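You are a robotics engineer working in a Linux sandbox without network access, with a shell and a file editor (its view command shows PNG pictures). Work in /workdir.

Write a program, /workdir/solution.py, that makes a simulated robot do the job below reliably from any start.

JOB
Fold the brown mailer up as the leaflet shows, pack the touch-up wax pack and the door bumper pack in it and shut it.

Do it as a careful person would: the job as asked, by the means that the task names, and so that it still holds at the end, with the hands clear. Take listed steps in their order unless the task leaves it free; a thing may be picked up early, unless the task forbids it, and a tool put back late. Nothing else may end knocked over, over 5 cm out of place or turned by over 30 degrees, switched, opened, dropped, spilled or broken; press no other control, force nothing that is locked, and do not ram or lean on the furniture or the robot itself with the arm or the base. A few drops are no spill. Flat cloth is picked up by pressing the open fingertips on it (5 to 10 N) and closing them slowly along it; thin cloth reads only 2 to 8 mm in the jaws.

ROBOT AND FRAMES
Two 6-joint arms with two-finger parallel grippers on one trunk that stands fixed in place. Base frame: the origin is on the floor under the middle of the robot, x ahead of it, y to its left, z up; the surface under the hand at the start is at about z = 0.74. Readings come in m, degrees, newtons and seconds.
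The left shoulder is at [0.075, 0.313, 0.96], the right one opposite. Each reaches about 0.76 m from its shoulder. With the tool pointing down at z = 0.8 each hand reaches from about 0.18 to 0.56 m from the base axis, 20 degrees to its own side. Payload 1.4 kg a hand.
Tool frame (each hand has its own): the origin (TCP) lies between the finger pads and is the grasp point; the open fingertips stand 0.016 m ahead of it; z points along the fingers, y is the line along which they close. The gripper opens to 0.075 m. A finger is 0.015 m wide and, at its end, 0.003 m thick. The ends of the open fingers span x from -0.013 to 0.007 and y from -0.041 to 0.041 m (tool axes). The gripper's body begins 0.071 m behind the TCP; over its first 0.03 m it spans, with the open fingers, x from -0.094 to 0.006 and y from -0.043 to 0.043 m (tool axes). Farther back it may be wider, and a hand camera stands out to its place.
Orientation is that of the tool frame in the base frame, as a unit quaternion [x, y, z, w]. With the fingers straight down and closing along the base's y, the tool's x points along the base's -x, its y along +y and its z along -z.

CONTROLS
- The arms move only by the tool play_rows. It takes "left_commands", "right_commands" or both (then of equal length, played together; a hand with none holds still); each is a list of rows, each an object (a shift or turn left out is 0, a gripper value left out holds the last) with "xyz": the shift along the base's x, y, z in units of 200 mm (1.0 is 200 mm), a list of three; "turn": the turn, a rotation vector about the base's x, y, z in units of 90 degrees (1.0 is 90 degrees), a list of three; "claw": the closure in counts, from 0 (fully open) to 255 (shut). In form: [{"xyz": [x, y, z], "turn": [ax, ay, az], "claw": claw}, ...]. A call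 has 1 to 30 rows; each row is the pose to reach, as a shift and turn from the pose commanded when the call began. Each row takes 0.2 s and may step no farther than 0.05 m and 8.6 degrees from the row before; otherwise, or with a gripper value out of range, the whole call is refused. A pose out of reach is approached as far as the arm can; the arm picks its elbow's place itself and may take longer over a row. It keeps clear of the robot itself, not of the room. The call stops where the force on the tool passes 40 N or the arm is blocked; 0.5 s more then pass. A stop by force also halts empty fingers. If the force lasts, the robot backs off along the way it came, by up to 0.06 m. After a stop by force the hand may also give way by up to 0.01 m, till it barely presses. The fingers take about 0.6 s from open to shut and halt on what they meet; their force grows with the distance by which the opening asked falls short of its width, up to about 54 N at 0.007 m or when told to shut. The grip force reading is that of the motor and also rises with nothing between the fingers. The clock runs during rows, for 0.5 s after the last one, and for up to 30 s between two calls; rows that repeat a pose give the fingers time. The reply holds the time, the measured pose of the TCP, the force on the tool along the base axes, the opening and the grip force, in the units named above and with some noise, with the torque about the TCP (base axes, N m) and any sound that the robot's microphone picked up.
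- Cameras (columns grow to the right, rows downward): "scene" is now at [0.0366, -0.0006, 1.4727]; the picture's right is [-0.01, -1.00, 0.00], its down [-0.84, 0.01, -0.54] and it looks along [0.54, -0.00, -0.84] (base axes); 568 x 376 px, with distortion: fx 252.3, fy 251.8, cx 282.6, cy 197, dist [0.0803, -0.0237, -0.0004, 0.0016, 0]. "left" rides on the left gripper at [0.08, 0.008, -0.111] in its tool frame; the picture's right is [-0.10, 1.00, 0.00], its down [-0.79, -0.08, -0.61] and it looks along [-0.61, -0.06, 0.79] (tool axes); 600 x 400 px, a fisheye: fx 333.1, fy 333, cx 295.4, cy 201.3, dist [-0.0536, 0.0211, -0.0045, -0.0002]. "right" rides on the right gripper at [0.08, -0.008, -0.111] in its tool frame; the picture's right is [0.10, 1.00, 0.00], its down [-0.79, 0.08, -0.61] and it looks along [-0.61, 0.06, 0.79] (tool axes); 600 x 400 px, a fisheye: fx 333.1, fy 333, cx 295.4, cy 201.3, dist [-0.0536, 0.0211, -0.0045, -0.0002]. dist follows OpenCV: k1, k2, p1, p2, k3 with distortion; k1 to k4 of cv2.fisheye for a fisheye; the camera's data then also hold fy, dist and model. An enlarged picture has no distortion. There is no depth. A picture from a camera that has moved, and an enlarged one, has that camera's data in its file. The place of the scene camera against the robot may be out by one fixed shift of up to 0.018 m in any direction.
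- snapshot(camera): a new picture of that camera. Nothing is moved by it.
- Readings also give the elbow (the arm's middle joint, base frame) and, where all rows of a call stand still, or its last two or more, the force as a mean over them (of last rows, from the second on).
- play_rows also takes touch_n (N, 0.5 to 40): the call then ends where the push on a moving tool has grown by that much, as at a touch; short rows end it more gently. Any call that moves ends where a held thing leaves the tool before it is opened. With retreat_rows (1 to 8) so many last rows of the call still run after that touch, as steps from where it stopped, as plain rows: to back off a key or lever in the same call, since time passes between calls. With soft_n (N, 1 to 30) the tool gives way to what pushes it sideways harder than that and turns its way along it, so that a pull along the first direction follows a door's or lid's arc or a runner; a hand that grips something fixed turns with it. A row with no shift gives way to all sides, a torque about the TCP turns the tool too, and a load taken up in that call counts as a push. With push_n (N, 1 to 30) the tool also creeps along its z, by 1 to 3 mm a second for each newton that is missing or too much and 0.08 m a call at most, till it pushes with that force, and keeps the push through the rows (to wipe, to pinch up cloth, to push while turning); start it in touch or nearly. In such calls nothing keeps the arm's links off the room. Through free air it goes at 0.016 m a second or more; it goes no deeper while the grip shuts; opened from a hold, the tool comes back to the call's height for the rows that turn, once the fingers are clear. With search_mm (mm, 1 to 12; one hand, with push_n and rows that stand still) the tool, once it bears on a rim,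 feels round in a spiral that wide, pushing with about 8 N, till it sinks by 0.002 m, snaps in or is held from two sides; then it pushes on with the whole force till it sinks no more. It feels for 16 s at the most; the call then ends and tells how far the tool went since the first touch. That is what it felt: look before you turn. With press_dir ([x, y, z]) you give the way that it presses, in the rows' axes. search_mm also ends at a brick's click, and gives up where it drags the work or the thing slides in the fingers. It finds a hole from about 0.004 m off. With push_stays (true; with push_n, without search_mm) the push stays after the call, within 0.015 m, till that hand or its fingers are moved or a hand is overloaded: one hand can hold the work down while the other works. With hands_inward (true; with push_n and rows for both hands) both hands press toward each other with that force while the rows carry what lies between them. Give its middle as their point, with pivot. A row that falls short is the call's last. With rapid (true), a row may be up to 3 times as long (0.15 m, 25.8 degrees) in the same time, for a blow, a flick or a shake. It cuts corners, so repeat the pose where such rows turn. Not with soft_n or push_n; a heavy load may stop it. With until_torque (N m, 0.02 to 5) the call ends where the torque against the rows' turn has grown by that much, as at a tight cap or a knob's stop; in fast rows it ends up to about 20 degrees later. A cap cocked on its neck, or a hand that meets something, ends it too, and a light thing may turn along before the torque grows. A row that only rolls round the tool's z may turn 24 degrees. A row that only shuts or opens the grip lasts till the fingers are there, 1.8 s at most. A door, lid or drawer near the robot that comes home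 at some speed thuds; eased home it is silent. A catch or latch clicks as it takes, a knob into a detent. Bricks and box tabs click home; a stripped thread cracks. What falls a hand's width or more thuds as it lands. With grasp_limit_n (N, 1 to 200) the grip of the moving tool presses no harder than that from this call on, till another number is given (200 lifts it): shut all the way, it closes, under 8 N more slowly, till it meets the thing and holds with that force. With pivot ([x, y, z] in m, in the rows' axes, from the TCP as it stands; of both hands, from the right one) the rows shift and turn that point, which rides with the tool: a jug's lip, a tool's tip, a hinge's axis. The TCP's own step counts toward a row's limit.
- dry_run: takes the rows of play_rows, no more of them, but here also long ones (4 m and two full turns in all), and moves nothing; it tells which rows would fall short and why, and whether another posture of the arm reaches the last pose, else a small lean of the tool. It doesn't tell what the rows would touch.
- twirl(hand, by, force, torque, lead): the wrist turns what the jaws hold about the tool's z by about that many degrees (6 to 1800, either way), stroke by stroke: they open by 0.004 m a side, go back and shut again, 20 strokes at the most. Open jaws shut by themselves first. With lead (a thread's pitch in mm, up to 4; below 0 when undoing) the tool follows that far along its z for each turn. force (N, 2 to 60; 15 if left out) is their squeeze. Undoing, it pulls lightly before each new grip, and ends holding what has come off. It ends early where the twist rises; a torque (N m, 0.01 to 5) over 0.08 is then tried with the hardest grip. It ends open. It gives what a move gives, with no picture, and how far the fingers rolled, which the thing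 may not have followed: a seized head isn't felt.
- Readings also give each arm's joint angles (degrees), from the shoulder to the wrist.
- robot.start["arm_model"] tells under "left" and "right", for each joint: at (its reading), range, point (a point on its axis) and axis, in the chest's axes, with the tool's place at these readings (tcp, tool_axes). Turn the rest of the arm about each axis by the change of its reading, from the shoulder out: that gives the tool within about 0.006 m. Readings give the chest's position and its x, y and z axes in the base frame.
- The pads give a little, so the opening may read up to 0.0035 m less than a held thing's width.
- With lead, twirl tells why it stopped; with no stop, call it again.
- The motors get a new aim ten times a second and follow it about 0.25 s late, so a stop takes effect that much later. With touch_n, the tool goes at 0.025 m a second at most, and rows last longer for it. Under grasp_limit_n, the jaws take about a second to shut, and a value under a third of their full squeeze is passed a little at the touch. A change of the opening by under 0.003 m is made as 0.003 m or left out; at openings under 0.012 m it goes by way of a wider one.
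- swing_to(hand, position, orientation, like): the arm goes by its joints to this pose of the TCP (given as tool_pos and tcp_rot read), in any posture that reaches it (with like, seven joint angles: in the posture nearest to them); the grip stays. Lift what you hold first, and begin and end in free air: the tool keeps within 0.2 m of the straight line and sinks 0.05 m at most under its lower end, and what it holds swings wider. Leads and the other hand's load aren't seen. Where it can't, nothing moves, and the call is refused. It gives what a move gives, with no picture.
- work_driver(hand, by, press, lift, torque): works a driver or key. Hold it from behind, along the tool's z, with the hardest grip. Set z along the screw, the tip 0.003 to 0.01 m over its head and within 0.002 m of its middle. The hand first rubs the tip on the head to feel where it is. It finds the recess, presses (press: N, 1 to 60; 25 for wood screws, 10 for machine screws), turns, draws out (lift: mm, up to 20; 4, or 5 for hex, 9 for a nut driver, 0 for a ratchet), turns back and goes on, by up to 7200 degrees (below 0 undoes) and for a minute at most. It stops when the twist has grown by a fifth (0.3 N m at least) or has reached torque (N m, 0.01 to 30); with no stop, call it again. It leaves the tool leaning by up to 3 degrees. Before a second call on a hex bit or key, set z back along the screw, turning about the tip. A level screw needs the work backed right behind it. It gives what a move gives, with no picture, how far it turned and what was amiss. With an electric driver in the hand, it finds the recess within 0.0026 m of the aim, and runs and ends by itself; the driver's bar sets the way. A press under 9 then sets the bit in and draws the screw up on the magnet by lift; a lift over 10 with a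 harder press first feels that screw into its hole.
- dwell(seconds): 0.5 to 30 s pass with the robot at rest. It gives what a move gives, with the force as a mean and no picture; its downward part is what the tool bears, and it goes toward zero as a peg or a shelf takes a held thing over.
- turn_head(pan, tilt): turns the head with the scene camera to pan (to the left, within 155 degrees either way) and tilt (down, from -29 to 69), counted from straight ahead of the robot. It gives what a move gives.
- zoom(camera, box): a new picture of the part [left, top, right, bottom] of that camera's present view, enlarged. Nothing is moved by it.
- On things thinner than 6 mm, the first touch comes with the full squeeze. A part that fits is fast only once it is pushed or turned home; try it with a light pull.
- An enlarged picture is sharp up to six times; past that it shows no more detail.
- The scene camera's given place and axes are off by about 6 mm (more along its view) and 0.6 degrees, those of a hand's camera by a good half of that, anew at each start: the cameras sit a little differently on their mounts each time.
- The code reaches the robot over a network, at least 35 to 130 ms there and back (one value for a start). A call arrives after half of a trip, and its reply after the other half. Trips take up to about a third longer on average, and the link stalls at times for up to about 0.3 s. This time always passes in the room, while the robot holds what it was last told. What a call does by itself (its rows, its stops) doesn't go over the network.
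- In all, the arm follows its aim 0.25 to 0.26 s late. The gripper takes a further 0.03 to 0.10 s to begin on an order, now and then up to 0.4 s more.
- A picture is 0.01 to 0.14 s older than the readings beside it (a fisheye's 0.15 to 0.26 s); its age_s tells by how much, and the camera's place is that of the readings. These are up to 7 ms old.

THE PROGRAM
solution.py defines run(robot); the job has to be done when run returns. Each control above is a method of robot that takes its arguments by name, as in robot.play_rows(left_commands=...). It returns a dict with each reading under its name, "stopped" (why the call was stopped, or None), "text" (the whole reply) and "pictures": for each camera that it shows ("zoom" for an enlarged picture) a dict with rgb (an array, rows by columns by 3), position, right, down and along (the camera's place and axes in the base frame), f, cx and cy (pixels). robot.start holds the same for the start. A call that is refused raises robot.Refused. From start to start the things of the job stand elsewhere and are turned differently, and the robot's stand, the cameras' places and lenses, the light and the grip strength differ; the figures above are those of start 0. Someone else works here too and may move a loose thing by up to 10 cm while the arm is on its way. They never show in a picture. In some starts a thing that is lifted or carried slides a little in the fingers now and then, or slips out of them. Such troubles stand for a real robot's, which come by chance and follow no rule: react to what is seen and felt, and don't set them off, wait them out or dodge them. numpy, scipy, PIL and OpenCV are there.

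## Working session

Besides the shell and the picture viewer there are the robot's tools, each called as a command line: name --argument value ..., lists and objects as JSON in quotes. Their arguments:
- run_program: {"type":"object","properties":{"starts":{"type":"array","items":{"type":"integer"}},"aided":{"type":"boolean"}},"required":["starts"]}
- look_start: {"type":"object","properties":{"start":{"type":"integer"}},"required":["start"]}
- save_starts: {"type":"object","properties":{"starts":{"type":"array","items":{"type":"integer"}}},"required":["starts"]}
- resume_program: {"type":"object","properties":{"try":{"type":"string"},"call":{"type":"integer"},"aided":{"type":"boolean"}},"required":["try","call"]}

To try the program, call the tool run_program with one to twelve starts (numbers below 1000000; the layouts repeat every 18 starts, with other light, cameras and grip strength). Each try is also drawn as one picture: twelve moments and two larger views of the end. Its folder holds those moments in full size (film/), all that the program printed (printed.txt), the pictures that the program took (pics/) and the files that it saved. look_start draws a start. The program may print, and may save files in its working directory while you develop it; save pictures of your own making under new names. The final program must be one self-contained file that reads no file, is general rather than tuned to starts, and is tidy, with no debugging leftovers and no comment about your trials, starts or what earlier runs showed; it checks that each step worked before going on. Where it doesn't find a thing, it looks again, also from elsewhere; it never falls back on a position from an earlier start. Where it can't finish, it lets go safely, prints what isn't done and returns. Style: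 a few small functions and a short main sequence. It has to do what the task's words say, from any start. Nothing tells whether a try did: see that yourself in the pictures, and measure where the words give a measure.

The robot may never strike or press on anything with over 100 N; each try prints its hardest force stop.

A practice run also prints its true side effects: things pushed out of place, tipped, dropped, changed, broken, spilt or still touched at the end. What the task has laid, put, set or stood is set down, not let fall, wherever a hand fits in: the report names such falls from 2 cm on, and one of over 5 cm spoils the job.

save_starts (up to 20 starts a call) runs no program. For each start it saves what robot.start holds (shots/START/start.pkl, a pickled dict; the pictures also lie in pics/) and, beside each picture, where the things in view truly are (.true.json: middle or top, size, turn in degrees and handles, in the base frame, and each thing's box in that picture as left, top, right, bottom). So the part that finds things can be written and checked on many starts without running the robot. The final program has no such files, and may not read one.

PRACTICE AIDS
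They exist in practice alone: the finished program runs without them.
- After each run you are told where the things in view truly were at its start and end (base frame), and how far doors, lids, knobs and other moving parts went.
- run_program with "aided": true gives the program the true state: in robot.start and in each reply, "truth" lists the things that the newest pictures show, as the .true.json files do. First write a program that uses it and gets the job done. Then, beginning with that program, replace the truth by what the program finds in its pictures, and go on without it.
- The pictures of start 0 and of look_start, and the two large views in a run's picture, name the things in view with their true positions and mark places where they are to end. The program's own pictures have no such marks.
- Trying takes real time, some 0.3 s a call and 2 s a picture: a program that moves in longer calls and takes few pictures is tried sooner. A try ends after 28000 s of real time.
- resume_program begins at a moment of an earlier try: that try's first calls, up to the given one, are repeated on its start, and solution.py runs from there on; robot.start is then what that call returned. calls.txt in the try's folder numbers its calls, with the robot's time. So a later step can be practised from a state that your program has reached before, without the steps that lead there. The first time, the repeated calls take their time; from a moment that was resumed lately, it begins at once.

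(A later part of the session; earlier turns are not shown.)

View /workdir/tmp/leaf.png

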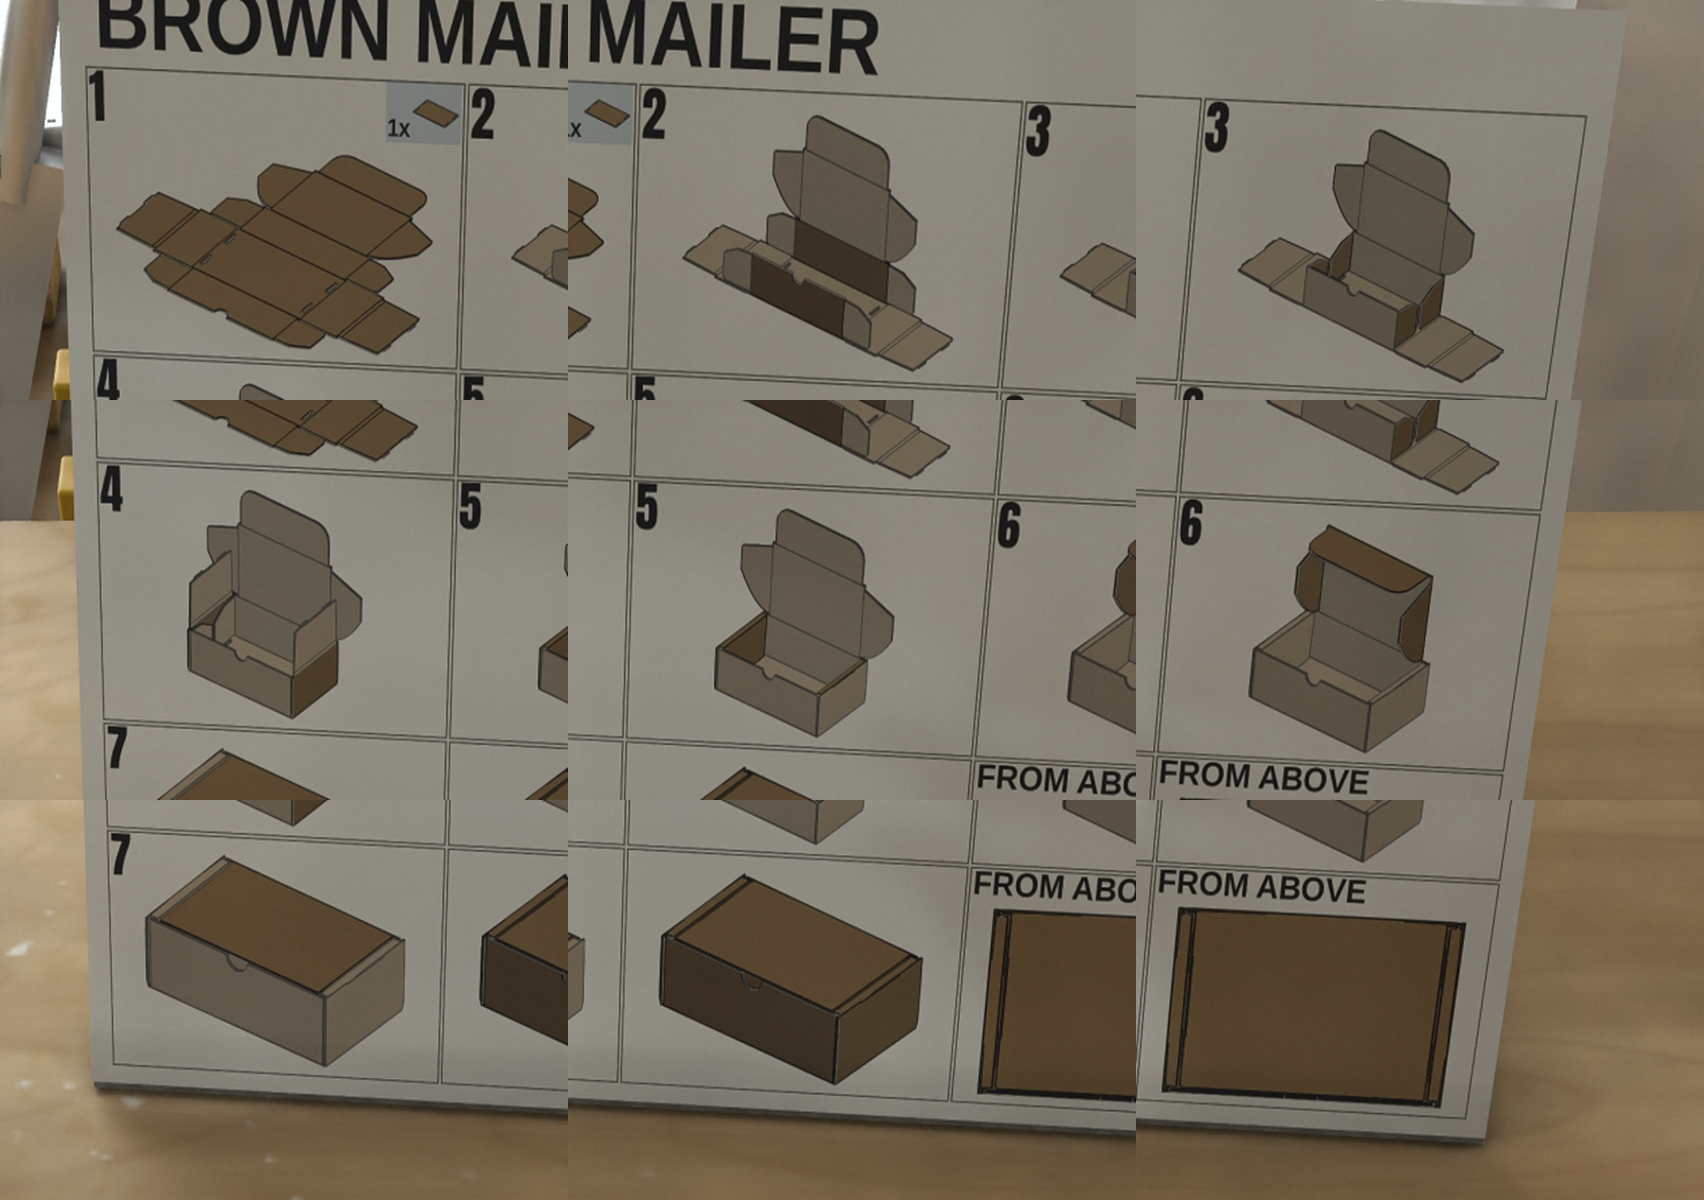

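```bash
cd /workdir; python3 -c "
import cv2
i=cv2.imread('runs/002_start0/pics/011_zoom.png')
cv2.imwrite('tmp/a.png',cv2.resize(i,None,fx=2,fy=2,interpolation=cv2.INTER_CUBIC))
"
python3 - <<'E'
import json,numpy as np,collections
acc=collections.defaultdict(lambda: collections.defaultdict(list))
for s in range(18):
    d={}
    for c in ['scene','left','right']:
        for t in json.load(open(f'/workdir/shots/{s}/pics/000_{c}.true.json'))['things']: d[t['name']]=t
    m=d['brown mailer']; c=np.array(m['centre'][:2]); a=np.radians(m['yaw']+90)
    R=np.array([[np.cos(a),np.sin(a)],[-np.sin(a),np.cos(a)]])
    print(s,c,m['yaw']+90,end=' | ')
    for n,t in d.items():
        if 'mailer' in n and 'pivot' in t:
            acc[n]['centre'].append(R@(np.array(t['centre'][:2])-c)); acc[n]['pivot'].append(R@(np.array(t['pivot'][:2])-c))
            acc[n]['axis'].append(R@np.array(t['axis'][:2])/1000)
            acc[n]['so'].append(np.array(t['shut_open'])/1000)
            if 'handles' in t: acc[n]['h'].append(R@(np.array(t['handles'][0][:2])-c))
print()
for n in sorted(acc):
    print(n[13:],len(acc[n]['centre']),{k:np.round(np.mean(v,0)*1000,1).tolist() for k,v in acc[n].items()})
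E
```

```text
0 [0.442 0.086] -43.0 | 1 [0.37  0.027] -50.0 | 2 [0.396 0.117] 4.0 | 3 [ 0.319 -0.107] 3.0 | 4 [0.346 0.018] 5.0 | 5 [0.371 0.11 ] 20.0 | 6 [ 0.307 -0.071] -24.0 | 7 [0.441 0.05 ] -8.0 | 8 [ 0.453 -0.1  ] -30.0 | 9 [0.27  0.034] -22.0 | 10 [0.417 0.057] 27.0 | 11 [ 0.404 -0.057] 36.0 | 12 [0.381 0.055] -6.0 | 13 [ 0.36  -0.082] 10.0 | 14 [0.293 0.115] -16.0 | 15 [ 0.444 -0.122] -3.0 | 16 [0.43  0.034] -36.0 | 17 [ 0.351 -0.031] -32.0 | 
back wall 11 {'centre': [88.2, -0.0], 'pivot': [56.6, 0.0], 'axis': [-0.0, -1.0], 'so': [90.0, 0.0]}
front wall 9 {'centre': [-87.6, -0.0], 'pivot': [-56.6, -0.2], 'axis': [0.0, 1.0], 'so': [90.0, 0.0]}
left back ear 8 {'centre': [86.6, 115.2], 'pivot': [88.7, 90.1], 'axis': [1.0, -0.0], 'so': [90.0, 0.0], 'h': [82.7, 134.4]}
left front ear 13 {'centre': [-86.4, 115.1], 'pivot': [-88.7, 90.0], 'axis': [1.0, -0.0], 'so': [90.0, 0.0], 'h': [-82.6, 134.5]}
left inner wall 13 {'centre': [0.1, 194.0], 'pivot': [-0.1, 163.2], 'axis': [1.0, -0.0], 'so': [90.0, 0.0], 'h': [0.2, 217.3]}
left lid wing 7 {'centre': [174.5, 105.3], 'pivot': [172.5, 81.9], 'axis': [1.0, -0.0], 'so': [90.0, 0.0], 'h': [185.9, 127.9]}
left outer wall 13 {'centre': [0.2, 125.0], 'pivot': [0.1, 93.2], 'axis': [1.0, -0.0], 'so': [90.0, 0.0]}
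left wall top 12 {'centre': [0.0, 159.9], 'pivot': [-0.0, 156.4], 'axis': [1.0, -0.0], 'so': [90.0, 0.0]}
lid 5 {'centre': [174.2, -0.1], 'pivot': [119.3, -0.2], 'axis': [-0.0, -1.0], 'so': [90.0, 0.0]}
right back ear 11 {'centre': [86.6, -114.8], 'pivot': [88.8, -89.9], 'axis': [-1.0, 0.0], 'so': [90.0, 0.0], 'h': [82.8, -134.4]}
right front ear 13 {'centre': [-86.6, -114.9], 'pivot': [-88.8, -89.7], 'axis': [-1.0, 0.0], 'so': [90.0, 0.0], 'h': [-82.8, -134.2]}
right inner wall 12 {'centre': [-0.4, -193.9], 'pivot': [-0.3, -162.9], 'axis': [-1.0, 0.0], 'so': [90.0, 0.0], 'h': [-0.4, -217.3]}
right lid wing 5 {'centre': [174.9, -105.9], 'pivot': [172.7, -82.6], 'axis': [-1.0, 0.0], 'so': [90.0, 0.0], 'h': [186.1, -128.6]}
right outer wall 14 {'centre': [-0.0, -124.7], 'pivot': [-0.2, -93.2], 'axis': [-1.0, 0.0], 'so': [90.0, 0.0]}
right wall top 13 {'centre': [-0.2, -160.0], 'pivot': [-0.1, -156.3], 'axis': [-1.0, 0.0], 'so': [90.0, 0.0]}
tuck flap 2 {'centre': [256.9, -0.0], 'pivot': [228.6, 0.1], 'axis': [0.0, -1.0], 'so': [90.0, 0.0], 'h': [276.9, 0.1]}
```

View /workdir/tmp/a.png

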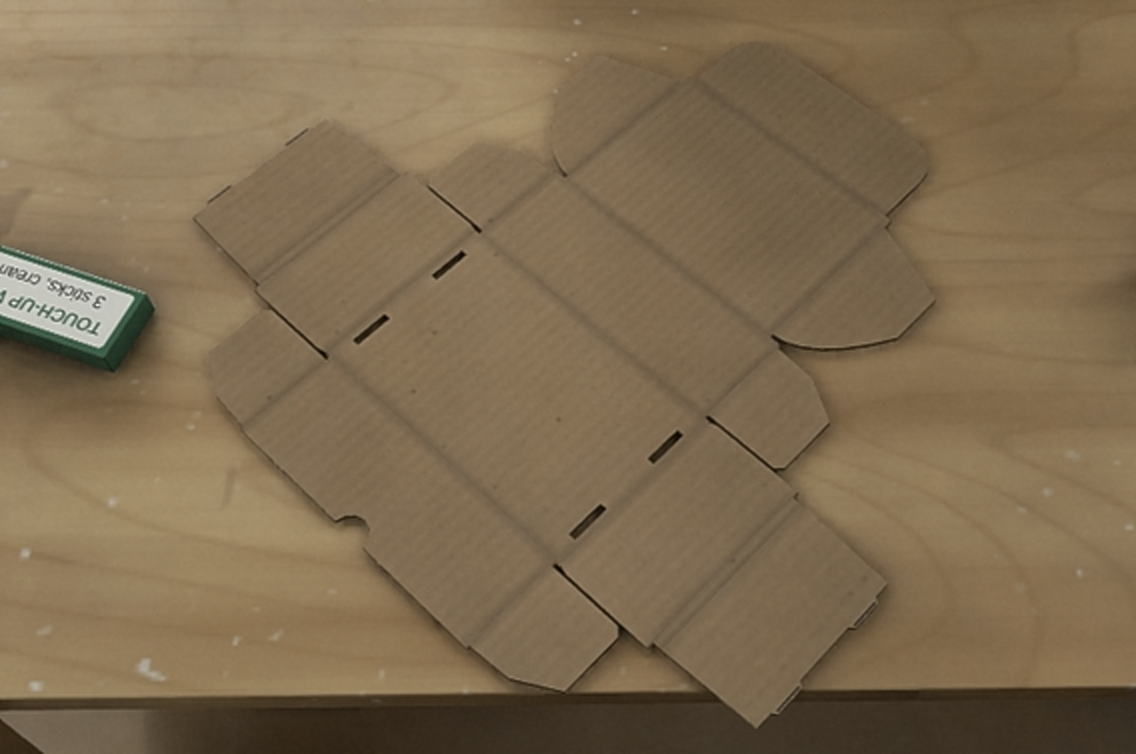

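```bash
cd /workdir; pip list 2>/dev/null | head -30; cat > tools.py <<'E'
import json, cv2, numpy as np, glob
def load(path):
    c=json.load(open(path.replace('.png','.json')))
    for k in ('position','right','down','along','dist'):
        if k in c: c[k]=np.array(c[k],float)
    c['rgb']=cv2.imread(path)[:,:,::-1].copy()
    return c
def proj(c,P):
    P=np.asarray(P,float); q=(P-c['position'])@np.array([c['right'],c['down'],c['along']]).T
    x,y=q[...,0]/q[...,2],q[...,1]/q[...,2]
    if c.get('model')=='fisheye':
        r=np.hypot(q[...,0],q[...,1])+1e-12; t=np.arctan2(r,q[...,2]); k=c['dist']
        d=t*(1+k[0]*t**2+k[1]*t**4+k[2]*t**6+k[3]*t**8); x,y=q[...,0]/r*d,q[...,1]/r*d
    elif 'dist' in c:
        k=c['dist']; r=x*x+y*y; g=1+k[0]*r+k[1]*r*r+k[4]*r**3
        x,y=x*g+2*k[2]*x*y+k[3]*(r+2*x*x),y*g+k[2]*(r+2*y*y)+2*k[3]*x*y
    return np.stack([c['f']*x+c['cx'],c.get('fy',c['f'])*y+c['cy']],-1)
def sheet(files,out,cols=3,w=568):
    ims=[]
    for f in files:
        i=cv2.imread(f) if isinstance(f,str) else f
        i=cv2.resize(i,(w,int(w*2/3)),interpolation=cv2.INTER_AREA if w<i.shape[1] else cv2.INTER_CUBIC)
        if isinstance(f,str): cv2.putText(i,f.split('/')[-1][:-4],(4,16),0,0.5,(0,255,255),1)
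        ims.append(i)
    while len(ims)%cols: ims.append(ims[0]*0)
    cv2.imwrite(out,np.vstack([np.hstack(ims[k:k+cols]) for k in range(0,len(ims),cols)]))
if __name__=='__main__':
    import sys
    run=sorted(glob.glob('runs/*'),key=lambda s:int(s.split('/')[1].split('_')[0]))[-1] if sys.argv[1]=='last' else glob.glob('runs/%s*'%sys.argv[1])[0]
    fs=[f for f in sorted(glob.glob(run+'/pics/*.png')) if not f.split('/')[-1].startswith('000')]
    cols=int(sys.argv[2]) if len(sys.argv)>2 else 3
    w=int(sys.argv[3]) if len(sys.argv)>3 else 480
    if len(sys.argv)>4: fs=eval('fs[%s]'%sys.argv[4])
    print(run,len(fs)); sheet(fs,'tmp/a.png',cols,w)
E
cat > solution.py <<'E'
import numpy as np
from scipy.spatial.transform import Rotation as Rot
def run(robot):
    r=robot.zoom(camera="scene", box=[185,150,335,275])
    for b in ([195,160,290,223],[240,150,335,213],[195,205,290,268],[240,212,335,275]):
        robot.zoom(camera="scene", box=b)
    rows=[{"xyz":[0.3*k/20,1.7*k/20,0.3*k/20],"turn":[0.9*k/20,0,0]} for k in range(1,21)]
    print(robot.dry_run(right_commands=rows)['text'])
    r=robot.play_rows(right_commands=rows)
    print(r['text']); print(r.keys(), r['pictures'].keys())
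    r=robot.snapshot(camera="scene")
    print(r['text'], r.keys())
    r=robot.dwell(seconds=1)
    print(r['text'])
E
```

```text
(no output)
```

run_program --starts '[0]'

```text
start 0: the program ran to its end; ended at 4 s after 9 calls; force stops 0; side effects: none; picture: runs/003_start0/film.png
truly, at the start (base frame, m): brown mailer middle [0.442, 0.086, 0.741], turned -133.0 degrees; touch-up wax pack middle [0.494, 0.355, 0.749], turned 70.0 degrees; brown mailer inside top [0.445, 0.084, 0.743], turned -133.0 degrees; door bumper pack middle [0.508, -0.324, 0.749], turned -72.0 degrees; cabinet hinge carton middle [0.42, 0.83, 0.832], turned 180.0 degrees; black bar pull middle [0.581, 0.75, 0.825], turned -95.0 degrees; brown mailer left front ear middle [0.458, 0.229, 0.741], turned to -0.0 degrees (shut 90.0, open 0.0); cabinet face frame middle [0.082, 0.892, 0.834], turned -177.0 degrees
truly, at the end (base frame, m): brown mailer middle [0.442, 0.086, 0.741], turned -133.0 degrees; touch-up wax pack middle [0.494, 0.355, 0.749], turned 70.0 degrees; brown mailer inside top [0.445, 0.084, 0.743], turned -133.0 degrees; door bumper pack middle [0.508, -0.324, 0.749], turned -72.0 degrees; cabinet hinge carton middle [0.42, 0.83, 0.832], turned 180.0 degrees; black bar pull middle [0.581, 0.75, 0.825], turned -95.0 degrees; brown mailer right inner wall middle [0.308, -0.055, 0.741], turned to 0.0 degrees (shut 90.0, open 0.0); brown mailer right lid wing middle [0.497, -0.11, 0.741], turned to 0.0 degrees (shut 90.0, open 0.0); brown mailer right back ear middle [0.426, -0.057, 0.741], turned to 0.0 degrees (shut 90.0, open 0.0); brown mailer right wall top middle [0.332, -0.03, 0.741], turned to 0.0 degrees (shut 90.0, open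 0.0); brown mailer left front ear middle [0.458, 0.229, 0.741], turned to -0.0 degrees (shut 90.0, open 0.0); brown mailer right outer wall middle [0.356, -0.005, 0.741], turned to -0.0 degrees (shut 90.0, open 0.0); cabinet face frame middle [0.082, 0.892, 0.834], turned -177.0 degrees
truly, parts that move: brown mailer left front ear turns from 90 (shut) to 0 (open) degrees: -0 at the start, -0 to -0 on the way, -0 at the end; brown mailer right inner wall turns from 90 (shut) to 0 (open) degrees: 0 at the start, 0 to 0 on the way, 0 at the end; brown mailer right lid wing turns from 90 (shut) to 0 (open) degrees: 0 at the start, 0 to 0 on the way, 0 at the end; brown mailer right back ear turns from 90 (shut) to 0 (open) degrees: 0 at the start, 0 to 0 on the way, 0 at the end; brown mailer right wall top turns from 90 (shut) to 0 (open) degrees: 0 at the start, 0 to 0 on the way, 0 at the end; brown mailer right outer wall turns from 90 (shut) to 0 (open) degrees: -0 at the start, -0 to -0 on the way, -0 at the end
short: row 7, 8, 9 (row 7: joint 4 at its end (1 is at the shoulder); short by 0.008 m and 2.0 degrees; another posture of the arm reaches the last pose)
time: 2.3
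left_tool_pos: [0.2989, 0.5563, 0.9548]
left_tcp_rot: [-0.002, 1.0, 0.009, 0.003]
left_force: [-0.1, -0.7, -0.9]
left_ft_torque: [0.0, -0.01, 0.02]
left_grip_width: 0.075
left_gripper_force: 0.0
left_joint angles: [-42.0, 23.6, 0.0, 81.7, 73.8, 90.5, -41.8]
left_elbow: [0.1539, 0.3838, 1.2018]
right_tool_pos: [0.2994, -0.3262, 1.0112]
right_tcp_rot: [0.001, 0.976, 0.218, 0.006]
right_force: [-2.8, 1.9, -1.1]
right_ft_torque: [-0.1, -0.04, 0.0]
right_grip_width: 0.075
right_gripper_force: 0.1
right_joint angles: [-19.1, 7.9, 0.0, 92.7, 87.5, 66.0, -20.7]
right_elbow: [0.113, -0.318, 1.2211]
right hand out of reach, approached as far as the arm can: row 7 (row 7: joint 4 at its end (1 is at the shoulder); short by 0.009 m and 2.0 degrees)
right joints allow a turn about the tool's z of: [120.0, -40.0]
chest position: [-0.0001, -0.0, 0.9598]
chest axes: [[1.0, 0.0, 0.0], [0.0, 1.0, 0.0], [0.0, 0.0, 1.0]]
head pan, tilt: [-0.4, 57.3]
dict_keys(['stopped', 'text', 'time', 'left_tool_pos', 'left_tcp_rot', 'left_force', 'left_ft_torque', 'left_grip_width', 'left_gripper_force', 'left_joint angles', 'left_elbow', 'right_tool_pos', 'right_tcp_rot', 'right_force', 'right_ft_torque', 'right_grip_width', 'right_gripper_force', 'right_joint angles', 'right_elbow', 'right hand out of reach, approached as far as the arm can', "right joints allow a turn about the tool's z of", 'chest position', 'chest axes', 'head pan, tilt', 'pictures']) dict_keys([])
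taken dict_keys(['stopped', 'text', 'taken', 'pictures'])
time: 4.0
left_tool_pos: [0.2989, 0.5563, 0.9548]
left_tcp_rot: [-0.002, 1.0, 0.009, 0.003]
left_force: [-0.8, 0.0, 0.0]
left_mean force: [-0.09, -0.17, -0.01]
left_ft_torque: [0.0, -0.01, 0.03]
left_grip_width: 0.075
left_gripper_force: 0.1
left_joint angles: [-41.9, 23.6, 0.0, 81.7, 73.8, 90.5, -41.8]
left_elbow: [0.1539, 0.3838, 1.2018]
right_tool_pos: [0.2995, -0.3259, 1.0113]
right_tcp_rot: [0.0, 0.976, 0.219, 0.005]
right_force: [-1.4, 0.0, -0.5]
right_mean force: [-1.78, -0.03, -0.4]
right_ft_torque: [-0.07, -0.01, -0.02]
right_grip_width: 0.075
right_gripper_force: 0.1
right_joint angles: [-19.0, 7.9, 0.0, 92.7, 87.5, 66.0, -20.7]
right_elbow: [0.113, -0.318, 1.2211]
chest position: [-0.0001, -0.0, 0.9598]
chest axes: [[1.0, 0.0, 0.0], [0.0, 1.0, 0.0], [0.0, 0.0, 1.0]]
head pan, tilt: [-0.4, 57.3]
```

```bash
cd /workdir; python3 - <<'E'
from tools import *
a=np.radians(-43.2); c0=np.array([0.442,0.086])
S=3
U,V=np.meshgrid(np.arange(300,-135,-1/S),np.arange(240,-240,-1/S),indexing='ij')
P=np.stack([c0[0]+(U*np.cos(a)-V*np.sin(a))/1e3,c0[1]+(U*np.sin(a)+V*np.cos(a))/1e3,0*U+0.7425],-1)
out=None
for k in (1,2,3,4,5):
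    c=load(f'runs/003_start0/pics/00{k}_zoom.png')
    p=proj(c,P).astype(np.float32)
    im=cv2.remap(c['rgb'],p[...,0],p[...,1],cv2.INTER_CUBIC)
    m=(p[...,0]>2)&(p[...,0]<565)&(p[...,1]>2)&(p[...,1]<374)
    if out is None: out=im
    else:
        g=out[m].mean()/im[m].mean(); out[m]=np.clip(im[m]*g,0,255)
out=np.clip((out.astype(float)-40)*1.8,0,255).astype(np.uint8)
cv2.imwrite('tmp/rect.png',out[:,:,::-1])
print(out.shape)
E
```

```text
(1305, 1440, 3)
```

View /workdir/tmp/rect.png

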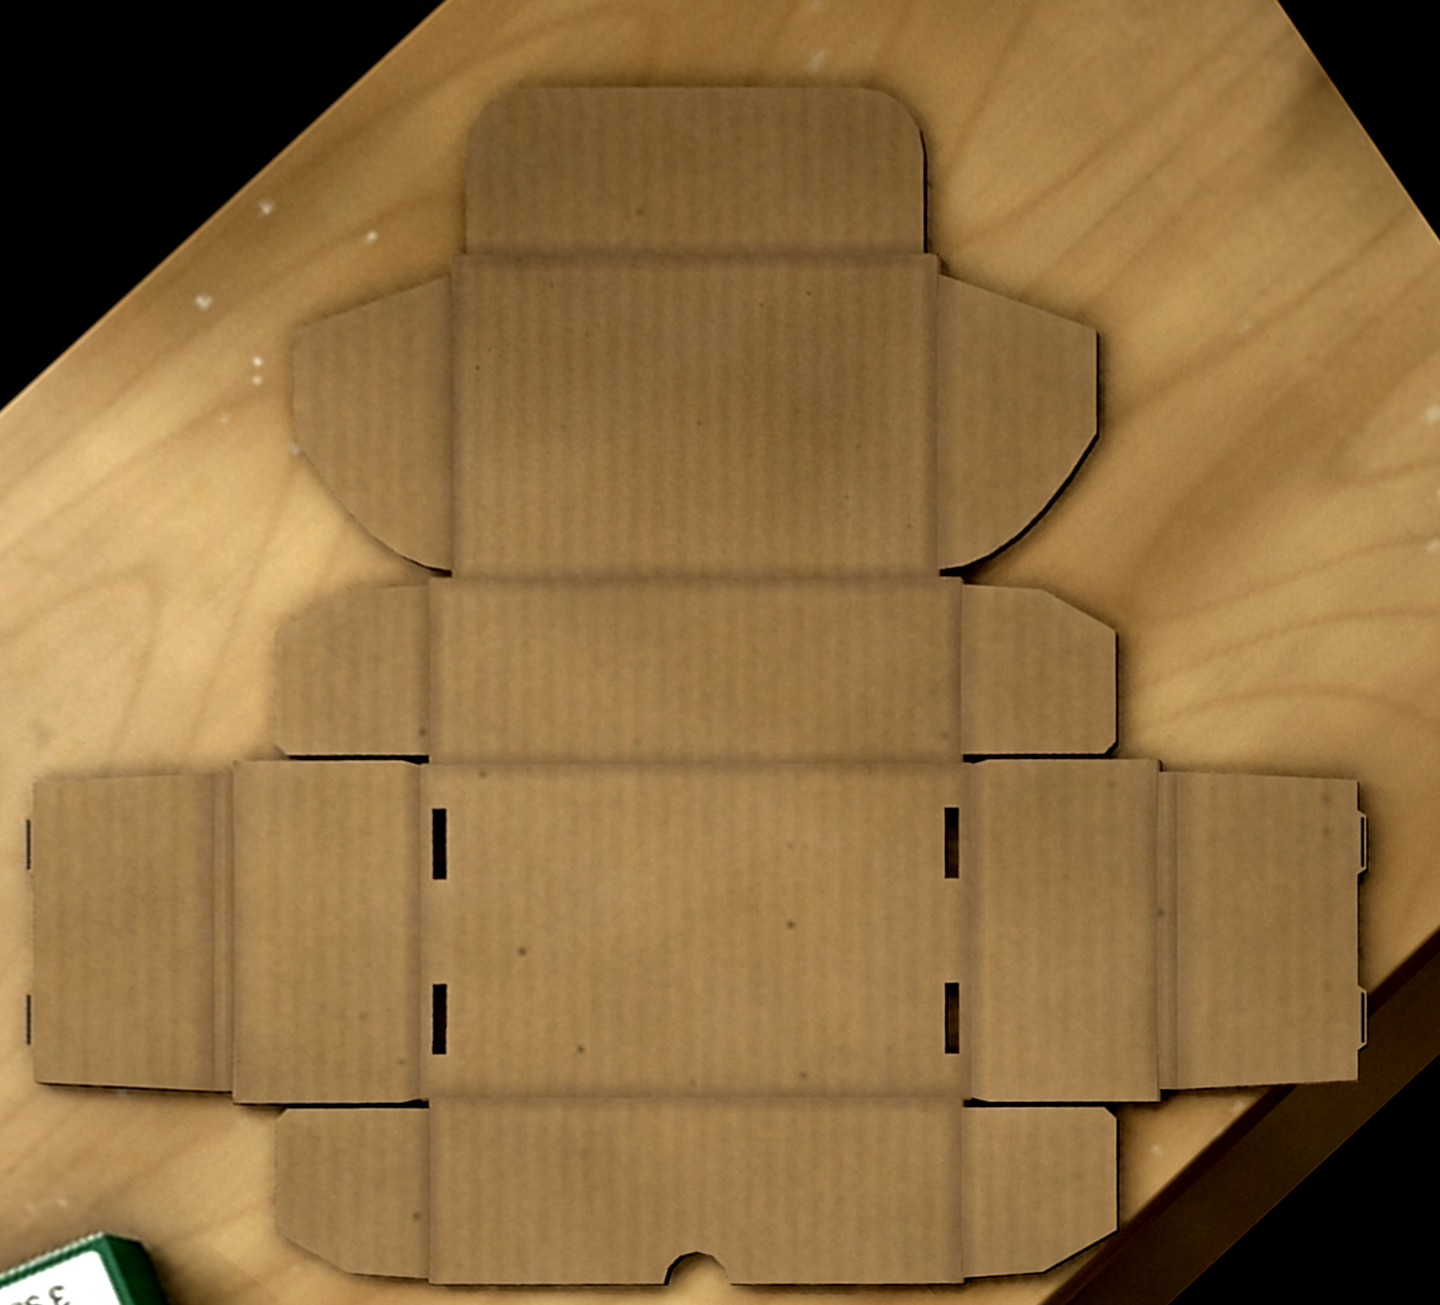

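```bash
cd /workdir
cat > lib.py <<'E'
import numpy as np, cv2, pickle
from scipy.spatial.transform import Rotation as Rot
from scipy.optimize import least_squares
HANDS=("left","right")
def unit(v):
    v=np.asarray(v,float); return v/np.linalg.norm(v)
def rv(axis,deg): return Rot.from_rotvec(unit(axis)*np.radians(deg)).as_matrix()
def frame(z,x=None,y=None):
    z=unit(z)
    if x is not None:
        y=unit(np.cross(z,x)); x=np.cross(y,z)
    else:
        x=unit(np.cross(y,z)); y=np.cross(z,x)
    return np.array([x,y,z]).T
DOWN=frame([0,0,-1],x=[-1,0,0])
class Arm:
    def __init__(s,m):
        k=[0,1,3,4,5,6]
        s.at=np.array(m['at'])[k]; s.range=np.array(m['range'])[k]
        s.pt=np.array(m['point'])[k]+[0,0,.96]; s.ax=np.array([unit(a) for a in np.array(m['axis'])[k]])
        s.tcp=np.array(m['tcp'])+[0,0,.96]; s.R=np.array(m['tool_axes']).T
    def fk(s,q,pts=False):
        R=np.eye(3); t=np.zeros(3); P=[]; A=[]
        for i in range(6):
            P.append(R@s.pt[i]+t); A.append(R@s.ax[i])
            r=rv(s.ax[i],q[i]-s.at[i]); t=t+R@(s.pt[i]-r@s.pt[i]); R=R@r
        if pts: return R@s.tcp+t,R@s.R,np.array(P),np.array(A)
        return R@s.tcp+t,R@s.R
    def ik(s,p,R,q=None):
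        q=np.array(s.at if q is None else q,float)
        for it in range(80):
            a,B,P,A=s.fk(q,True)
            e=np.r_[p-a,0.3*Rot.from_matrix(R@B.T).as_rotvec()]
            if np.linalg.norm(e)<1e-4: break
            J=np.vstack([np.cross(A,a-P).T,0.3*A.T])
            d=np.degrees(np.linalg.solve(J.T@J+1e-4*np.eye(6),J.T@e))
            q=np.clip(q+d*min(1,20/abs(d).max()),s.range[:,0]-40,s.range[:,1]+40)
        return q,np.linalg.norm(e),np.minimum(q-s.range[:,0],s.range[:,1]-q).min()
class Bot:
    def __init__(s,robot):
        s.robot=robot; s.last=dict(robot.start); s.logf=open('log.txt','w'); s.n=0
        s.cmd={h:s.pose(h) for h in HANDS}
    def log(s,*a):
        print(*[np.round(x,4).tolist() if isinstance(x,np.ndarray) else x for x in a],file=s.logf,flush=True)
    def pose(s,h): return np.array(s.last[h+'_tool_pos']),Rot.from_quat(s.last[h+'_tcp_rot']).as_matrix()
    def call(s,name,**k):
        r=getattr(s.robot,name)(**k); s.n+=1; s.last.update(r)
        extra=[l for l in r['text'].split('\n') if not l.startswith(('left_','right_','time','chest','head','taken')) and 'joints allow' not in l and 'its own' not in l]
        if r['stopped'] or extra: s.log(s.n,name,r['stopped'],extra)
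        return r
    def show(s,h,tag=''):
        p,R=s.pose(h); c,C=s.cmd[h]
        s.log(s.n,tag,h[0],'p',np.round(p*1e3,1),'err',np.round((p-c)*1e3,1),np.round(np.degrees(Rot.from_matrix(R@C.T).as_rotvec()),1),'F',s.last[h+'_force'],'w',s.last[h+'_grip_width'])
    def rows(s,h,way,n,step,turn):
        out=[]; p0,R0=s.cmd[h]
        for w,k in zip(way,n):
            p1,R1=np.asarray(w[0],float),w[1]; d=Rot.from_matrix(R1@R0.T).as_rotvec()
            for i in range(1,k+1): out.append((p0+(p1-p0)*i/k,Rot.from_rotvec(d*i/k).as_matrix()@R0,w[2] if len(w)>2 else None))
            p0,R0=p1,R1
        return out
    def go(s,left=None,right=None,step=0.03,turn=8,hold=0,**opt):
        ways={h:(w if isinstance(w,list) else [w]) for h,w in (('left',left),('right',right)) if w is not None}
        m=max(map(len,ways.values())); ways={h:w+[w[-1]]*(m-len(w)) for h,w in ways.items()}
        n=np.ones(m,int)
        for h,w in ways.items():
            pr=s.cmd[h]
            for i,x in enumerate(w):
                n[i]=max(n[i],np.ceil(np.linalg.norm(x[0]-pr[0])/step),np.ceil(np.degrees(Rot.from_matrix(x[1]@pr[1].T).magnitude())/turn)); pr=x
        rows={h:s.rows(h,w,n,step,turn) for h,w in ways.items()}
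        for h in rows: rows[h]+=[rows[h][-1]]*hold
        N=n.sum()+hold
        for a in range(0,N,30):
            k={}
            for h,rr in rows.items():
                p0,R0=s.cmd[h]
                k[h+'_commands']=[dict(xyz=((p-p0)/.2).tolist(),turn=(Rot.from_matrix(R@R0.T).as_rotvec()/(np.pi/2)).tolist(),**({} if c is None else {'claw':int(c)})) for p,R,c in rr[a:a+30]]
            r=s.call('play_rows',**k,**opt)
            short=r['stopped'] or 'out of reach' in r['text']
            for h,rr in rows.items(): s.cmd[h]=s.pose(h) if short else rr[a:a+30][-1][:2]
            if short: return r
        return r
    def swing(s,h,p,R,**k):
        r=s.call('swing_to',hand=h,position=list(map(float,p)),orientation=Rot.from_matrix(R).as_quat().tolist(),**k)
        s.cmd[h]=(np.array(p,float),R); return r
    def zoom_at(s,P,half,cam='scene'):
        c=s.last['pictures'].get(cam) if False else s.cam[cam]
        x,y=proj(c,P); return s.call('zoom',camera=cam,box=[int(x-half*1.5),int(y-half),int(x+half*1.5),int(y+half)])
    def snap(s,cam):
        if not hasattr(s,'cam'): s.cam={}
        r=s.call('snapshot',camera=cam); s.cam[cam]=r['pictures'][cam]; return s.cam[cam]
def proj(c,P):
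    P=np.asarray(P,float); q=(P-c['position'])@np.array([c['right'],c['down'],c['along']]).T
    x,y=q[...,0]/q[...,2],q[...,1]/q[...,2]
    if c.get('model')=='fisheye':
        r=np.hypot(q[...,0],q[...,1])+1e-12; t=np.arctan2(r,q[...,2]); k=c['dist']
        d=t*(1+k[0]*t**2+k[1]*t**4+k[2]*t**6+k[3]*t**8); x,y=q[...,0]/r*d,q[...,1]/r*d
    elif 'dist' in c:
        k=c['dist']; r=x*x+y*y; g=1+k[0]*r+k[1]*r*r+k[4]*r**3
        x,y=x*g+2*k[2]*x*y+k[3]*(r+2*x*x),y*g+k[2]*(r+2*y*y)+2*k[3]*x*y
    return np.stack([c['f']*x+c['cx'],c.get('fy',c['f'])*y+c['cy']],-1)
E
cat > e.py <<'E'
def run(robot):
    b=Bot(robot); c=b.snap('scene')
    p=np.array([0.36,0.02,1.0]); a=unit(p-c['position']); up=np.cross(a,[0,1,0]); up*=np.sign(up[2])
    z=np.array([0,1.,0])
    for x,claws in ((-up,(0,255)),(-a,(255,0))):
        R=frame(z,x=x)
        b.swing('right',p,R); b.show('right'); b.log(b.last['right_joint angles'])
        for cl in claws:
            b.go(right=(p,R,cl),hold=4); b.show('right')
            b.zoom_at(p-z*0.06-x*0.02,50)
            b.zoom_at(p-z*0.02,30)
    b.snap('right'); b.go(right=(p,R,255),hold=4); b.snap('right')
E
cat lib.py e.py > solution.py; python3 - <<'E'
from lib import *
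st=pickle.load(open('shots/0/start.pkl','rb'))
A=Arm(st['arm_model']['right']); c=st['pictures']['scene']
p=np.array([0.36,0.02,1.0]); a=unit(p-c['position']); up=np.cross(a,[0,1,0]); up*=np.sign(up[2])
for x in (up,-up,a,-a): print(A.ik(p,frame([0,1,0],x=x)))
E
```

```text
(array([ 30.2460563 ,  43.05179236, 105.49736693, 121.4501341 ,
       -30.23668027,  55.6260318 ]), np.float64(1.1800055896274566e-06), np.float64(-33.45013409971476))
(array([ 24.57280913,  22.01741107, 127.23567479, -59.25467569,
        24.57243839,  55.62690398]), np.float64(8.383202698653397e-07), np.float64(22.57243838949734))
(array([ 29.19171047,  10.43974825, 139.91180801, -60.36333084,
        29.19127713, -34.36546159]), np.float64(9.969916367958593e-05), np.float64(27.191277133884963))
(array([ 25.33518678,  32.27599056, 131.93537054, -74.21218521,
        25.33465544, 145.62626285]), np.float64(2.0877687554220316e-06), np.float64(-27.626262853159716))
```

```bash
cd /workdir; sed -i 's/(-a,(255,0))/(a,(255,0))/' e.py; cat lib.py e.py > solution.py
```

```text
(no output)
```

run_program --starts '[0]'

```text
start 0: the program ran to its end; ended at 13 s after 18 calls; force stops 0; side effects: none; picture: runs/004_start0/film.png
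truly, at the start (base frame, m): brown mailer middle [0.442, 0.086, 0.741], turned -133.0 degrees; touch-up wax pack middle [0.494, 0.355, 0.749], turned 70.0 degrees; brown mailer inside top [0.445, 0.084, 0.743], turned -133.0 degrees; door bumper pack middle [0.508, -0.324, 0.749], turned -72.0 degrees; cabinet hinge carton middle [0.42, 0.83, 0.832], turned 180.0 degrees; black bar pull middle [0.581, 0.75, 0.825], turned -95.0 degrees; brown mailer left front ear middle [0.458, 0.229, 0.741], turned to -0.0 degrees (shut 90.0, open 0.0); cabinet face frame middle [0.082, 0.892, 0.834], turned -177.0 degrees
truly, at the end (base frame, m): brown mailer middle [0.442, 0.086, 0.741], turned -133.0 degrees; touch-up wax pack middle [0.494, 0.355, 0.749], turned 70.0 degrees; brown mailer inside top [0.445, 0.084, 0.743], turned -133.0 degrees; door bumper pack middle [0.508, -0.324, 0.749], turned -72.0 degrees; brown mailer right outer wall middle [0.356, -0.005, 0.741], turned to -0.0 degrees (shut 90.0, open 0.0); brown mailer right wall top middle [0.332, -0.03, 0.741], turned to 0.0 degrees (shut 90.0, open 0.0); brown mailer right front ear middle [0.3, 0.062, 0.741], turned to -0.0 degrees (shut 90.0, open 0.0); brown mailer right inner wall middle [0.308, -0.055, 0.741], turned to 0.0 degrees (shut 90.0, open 0.0); brown mailer right back ear middle [0.426, -0.057, 0.741], turned to 0.0 degrees (shut 90.0, open 0.0); brown mailer front wall middle [0.378, 0.147, 0.741], turned to 0.0 degrees (shut 90.0, open 0.0); brown mailer back wall middle [0.506, 0.026, 0.741], turned to -0.0 degrees (shut 90.0, open 0.0); brown mailer right lid wing middle [0.497, -0.11, 0.741], turned to 0.0 degrees (shut 90.0, open 0.0); cabinet hinge carton middle [0.42, 0.83, 0.832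], turned 180.0 degrees; brown mailer lid middle [0.569, -0.033, 0.741], turned to -0.0 degrees (shut 90.0, open 0.0); brown mailer left outer wall middle [0.528, 0.177, 0.741], turned to -0.0 degrees (shut 90.0, open 0.0); brown mailer left front ear middle [0.458, 0.229, 0.741], turned to -0.0 degrees (shut 90.0, open 0.0)
truly, parts that move: brown mailer left front ear turns from 90 (shut) to 0 (open) degrees: -0 at the start, -0 to -0 on the way, -0 at the end; brown mailer right outer wall turns from 90 (shut) to 0 (open) degrees: -0 at the start, -0 to -0 on the way, -0 at the end; brown mailer right wall top turns from 90 (shut) to 0 (open) degrees: 0 at the start, 0 to 0 on the way, 0 at the end; brown mailer right front ear turns from 90 (shut) to 0 (open) degrees: -0 at the start, -0 to -0 on the way, -0 at the end; brown mailer right inner wall turns from 90 (shut) to 0 (open) degrees: 0 at the start, 0 to 0 on the way, 0 at the end; brown mailer right back ear turns from 90 (shut) to 0 (open) degrees: 0 at the start, 0 to 0 on the way, 0 at the end; brown mailer front wall turns from 90 (shut) to 0 (open) degrees: 0 at the start, 0 to 0 on the way, 0 at the end; brown mailer back wall turns from 90 (shut) to 0 (open) degrees: -0 at the start, -0 to -0 on the way, -0 at the end
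```

```bash
cd /workdir; python3 tools.py last 3 520 1:; cat runs/004*/log.txt
```

```text
runs/004_start0 10
2  r p [363.9, 20.1, 1006.3] err [3.9, 0.1, 6.3] [0.4, -0.9, -0.6] F [1.5, 0.5, 2.8] w 0.075
[24.4, 21.5, 0.0, 126.7, -59.0, 25.1, 55.5]
3  r p [362.4, 20.4, 1004.8] err [2.4, 0.4, 4.8] [0.2, -0.7, -0.6] F [0.3, -1.4, 2.0] w 0.075
6  r p [362.4, 20.3, 1005.0] err [2.4, 0.3, 5.0] [0.4, -0.7, -0.5] F [0.4, -0.7, 1.5] w 0.0
9  r p [361.5, 19.6, 996.9] err [1.5, -0.4, -3.1] [-0.2, 0.8, 0.3] F [3.3, 0.8, 0.2] w 0.0
[28.9, 11.2, 0.0, 139.6, -60.5, 28.7, -33.9]
10  r p [361.3, 19.6, 996.9] err [1.3, -0.4, -3.1] [-0.2, 0.9, 0.3] F [2.8, 0.7, 0.2] w 0.0
13  r p [361.8, 20.0, 998.1] err [1.8, 0.0, -1.9] [-0.3, 0.1, 0.0] F [2.4, 0.3, -0.8] w 0.075
```

View /workdir/tmp/a.png

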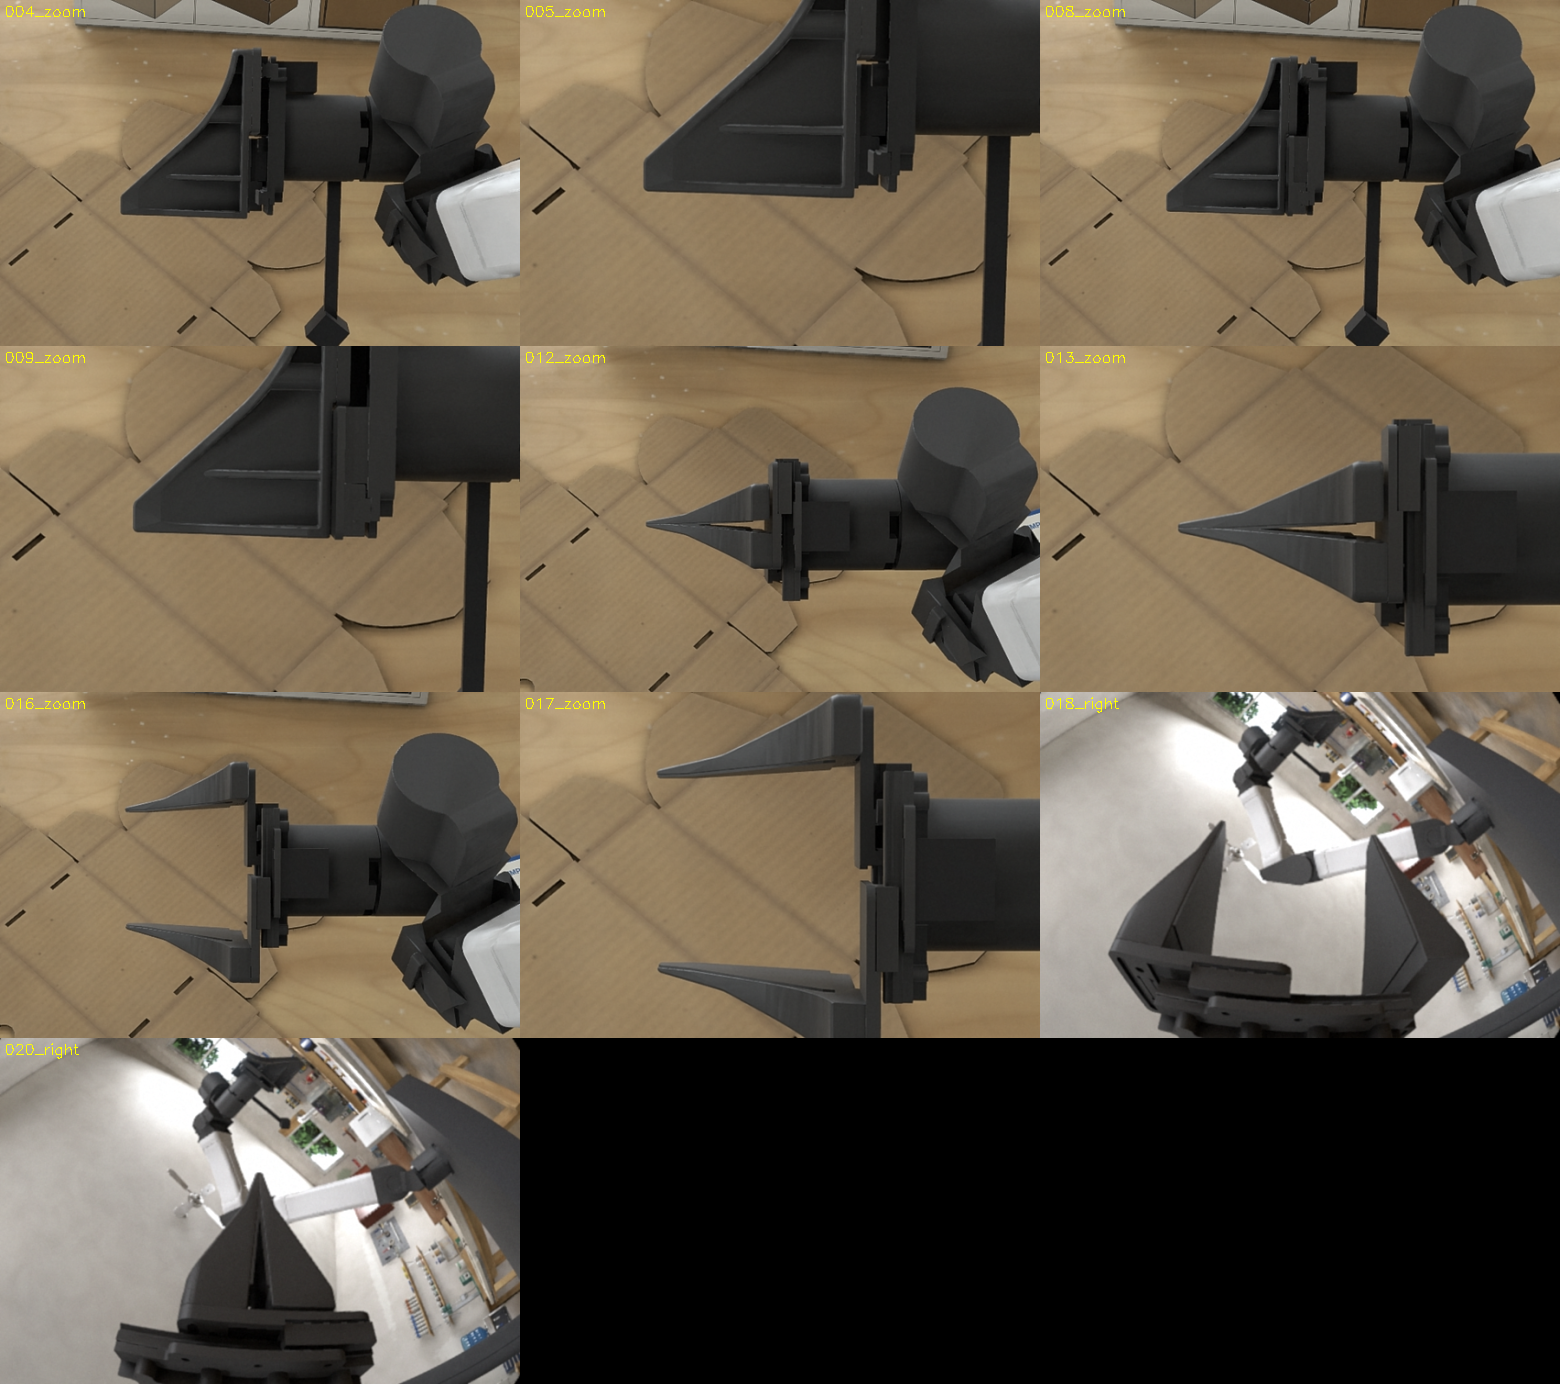

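```bash
cd /workdir; python3 - <<'E'
from tools import *
from lib import *
c=load('runs/004_start0/pics/000_scene.png')
p=np.array([0.36,0.02,1.0]); a=unit(p-c['position']); up=np.cross(a,[0,1,0]); up*=np.sign(up[2])
outs=[]
for f,pp,ax,tip,rng in (('008',[.3624,.0203,1.005],-up,None,(-110,100)),('012',[.3613,.0196,.9969],up,None,(-70,70)),('016',[.3618,.02,.9981],up,None,(-75,75))):
    c=load(f'runs/004_start0/pics/{f}_zoom.png'); S=4
    A,Z=np.meshgrid(np.arange(*rng,1/S),np.arange(25,-200,-1/S),indexing='ij')
    P=np.array(pp)+A[...,None]*ax/1e3+Z[...,None]*np.array([0,1,0])/1e3
    q=proj(c,P).astype(np.float32); im=cv2.remap(c['rgb'],q[...,0],q[...,1],cv2.INTER_CUBIC)
    im=(255*(im/255.)**0.6).astype(np.uint8)
    for z in range(20,-200,-20):
        im[::4,(25-z)*S]=(255,0,0); cv2.putText(im,str(z),((25-z)*S,12),0,.4,(255,255,0))
    for x in range(-100,101,20):
        if rng[0]<x<rng[1]: im[(x-rng[0])*S,::4]=(255,0,0); cv2.putText(im,str(x),(0,(x-rng[0])*S),0,.4,(255,255,0))
    outs.append(im)
l=outs[0]; r=np.vstack([outs[1][40:-40],outs[2][:360]])[:,:500]
cv2.imwrite('tmp/a.png',np.hstack([l,r])[:,:,::-1])
E
```

```text
(no output)
```

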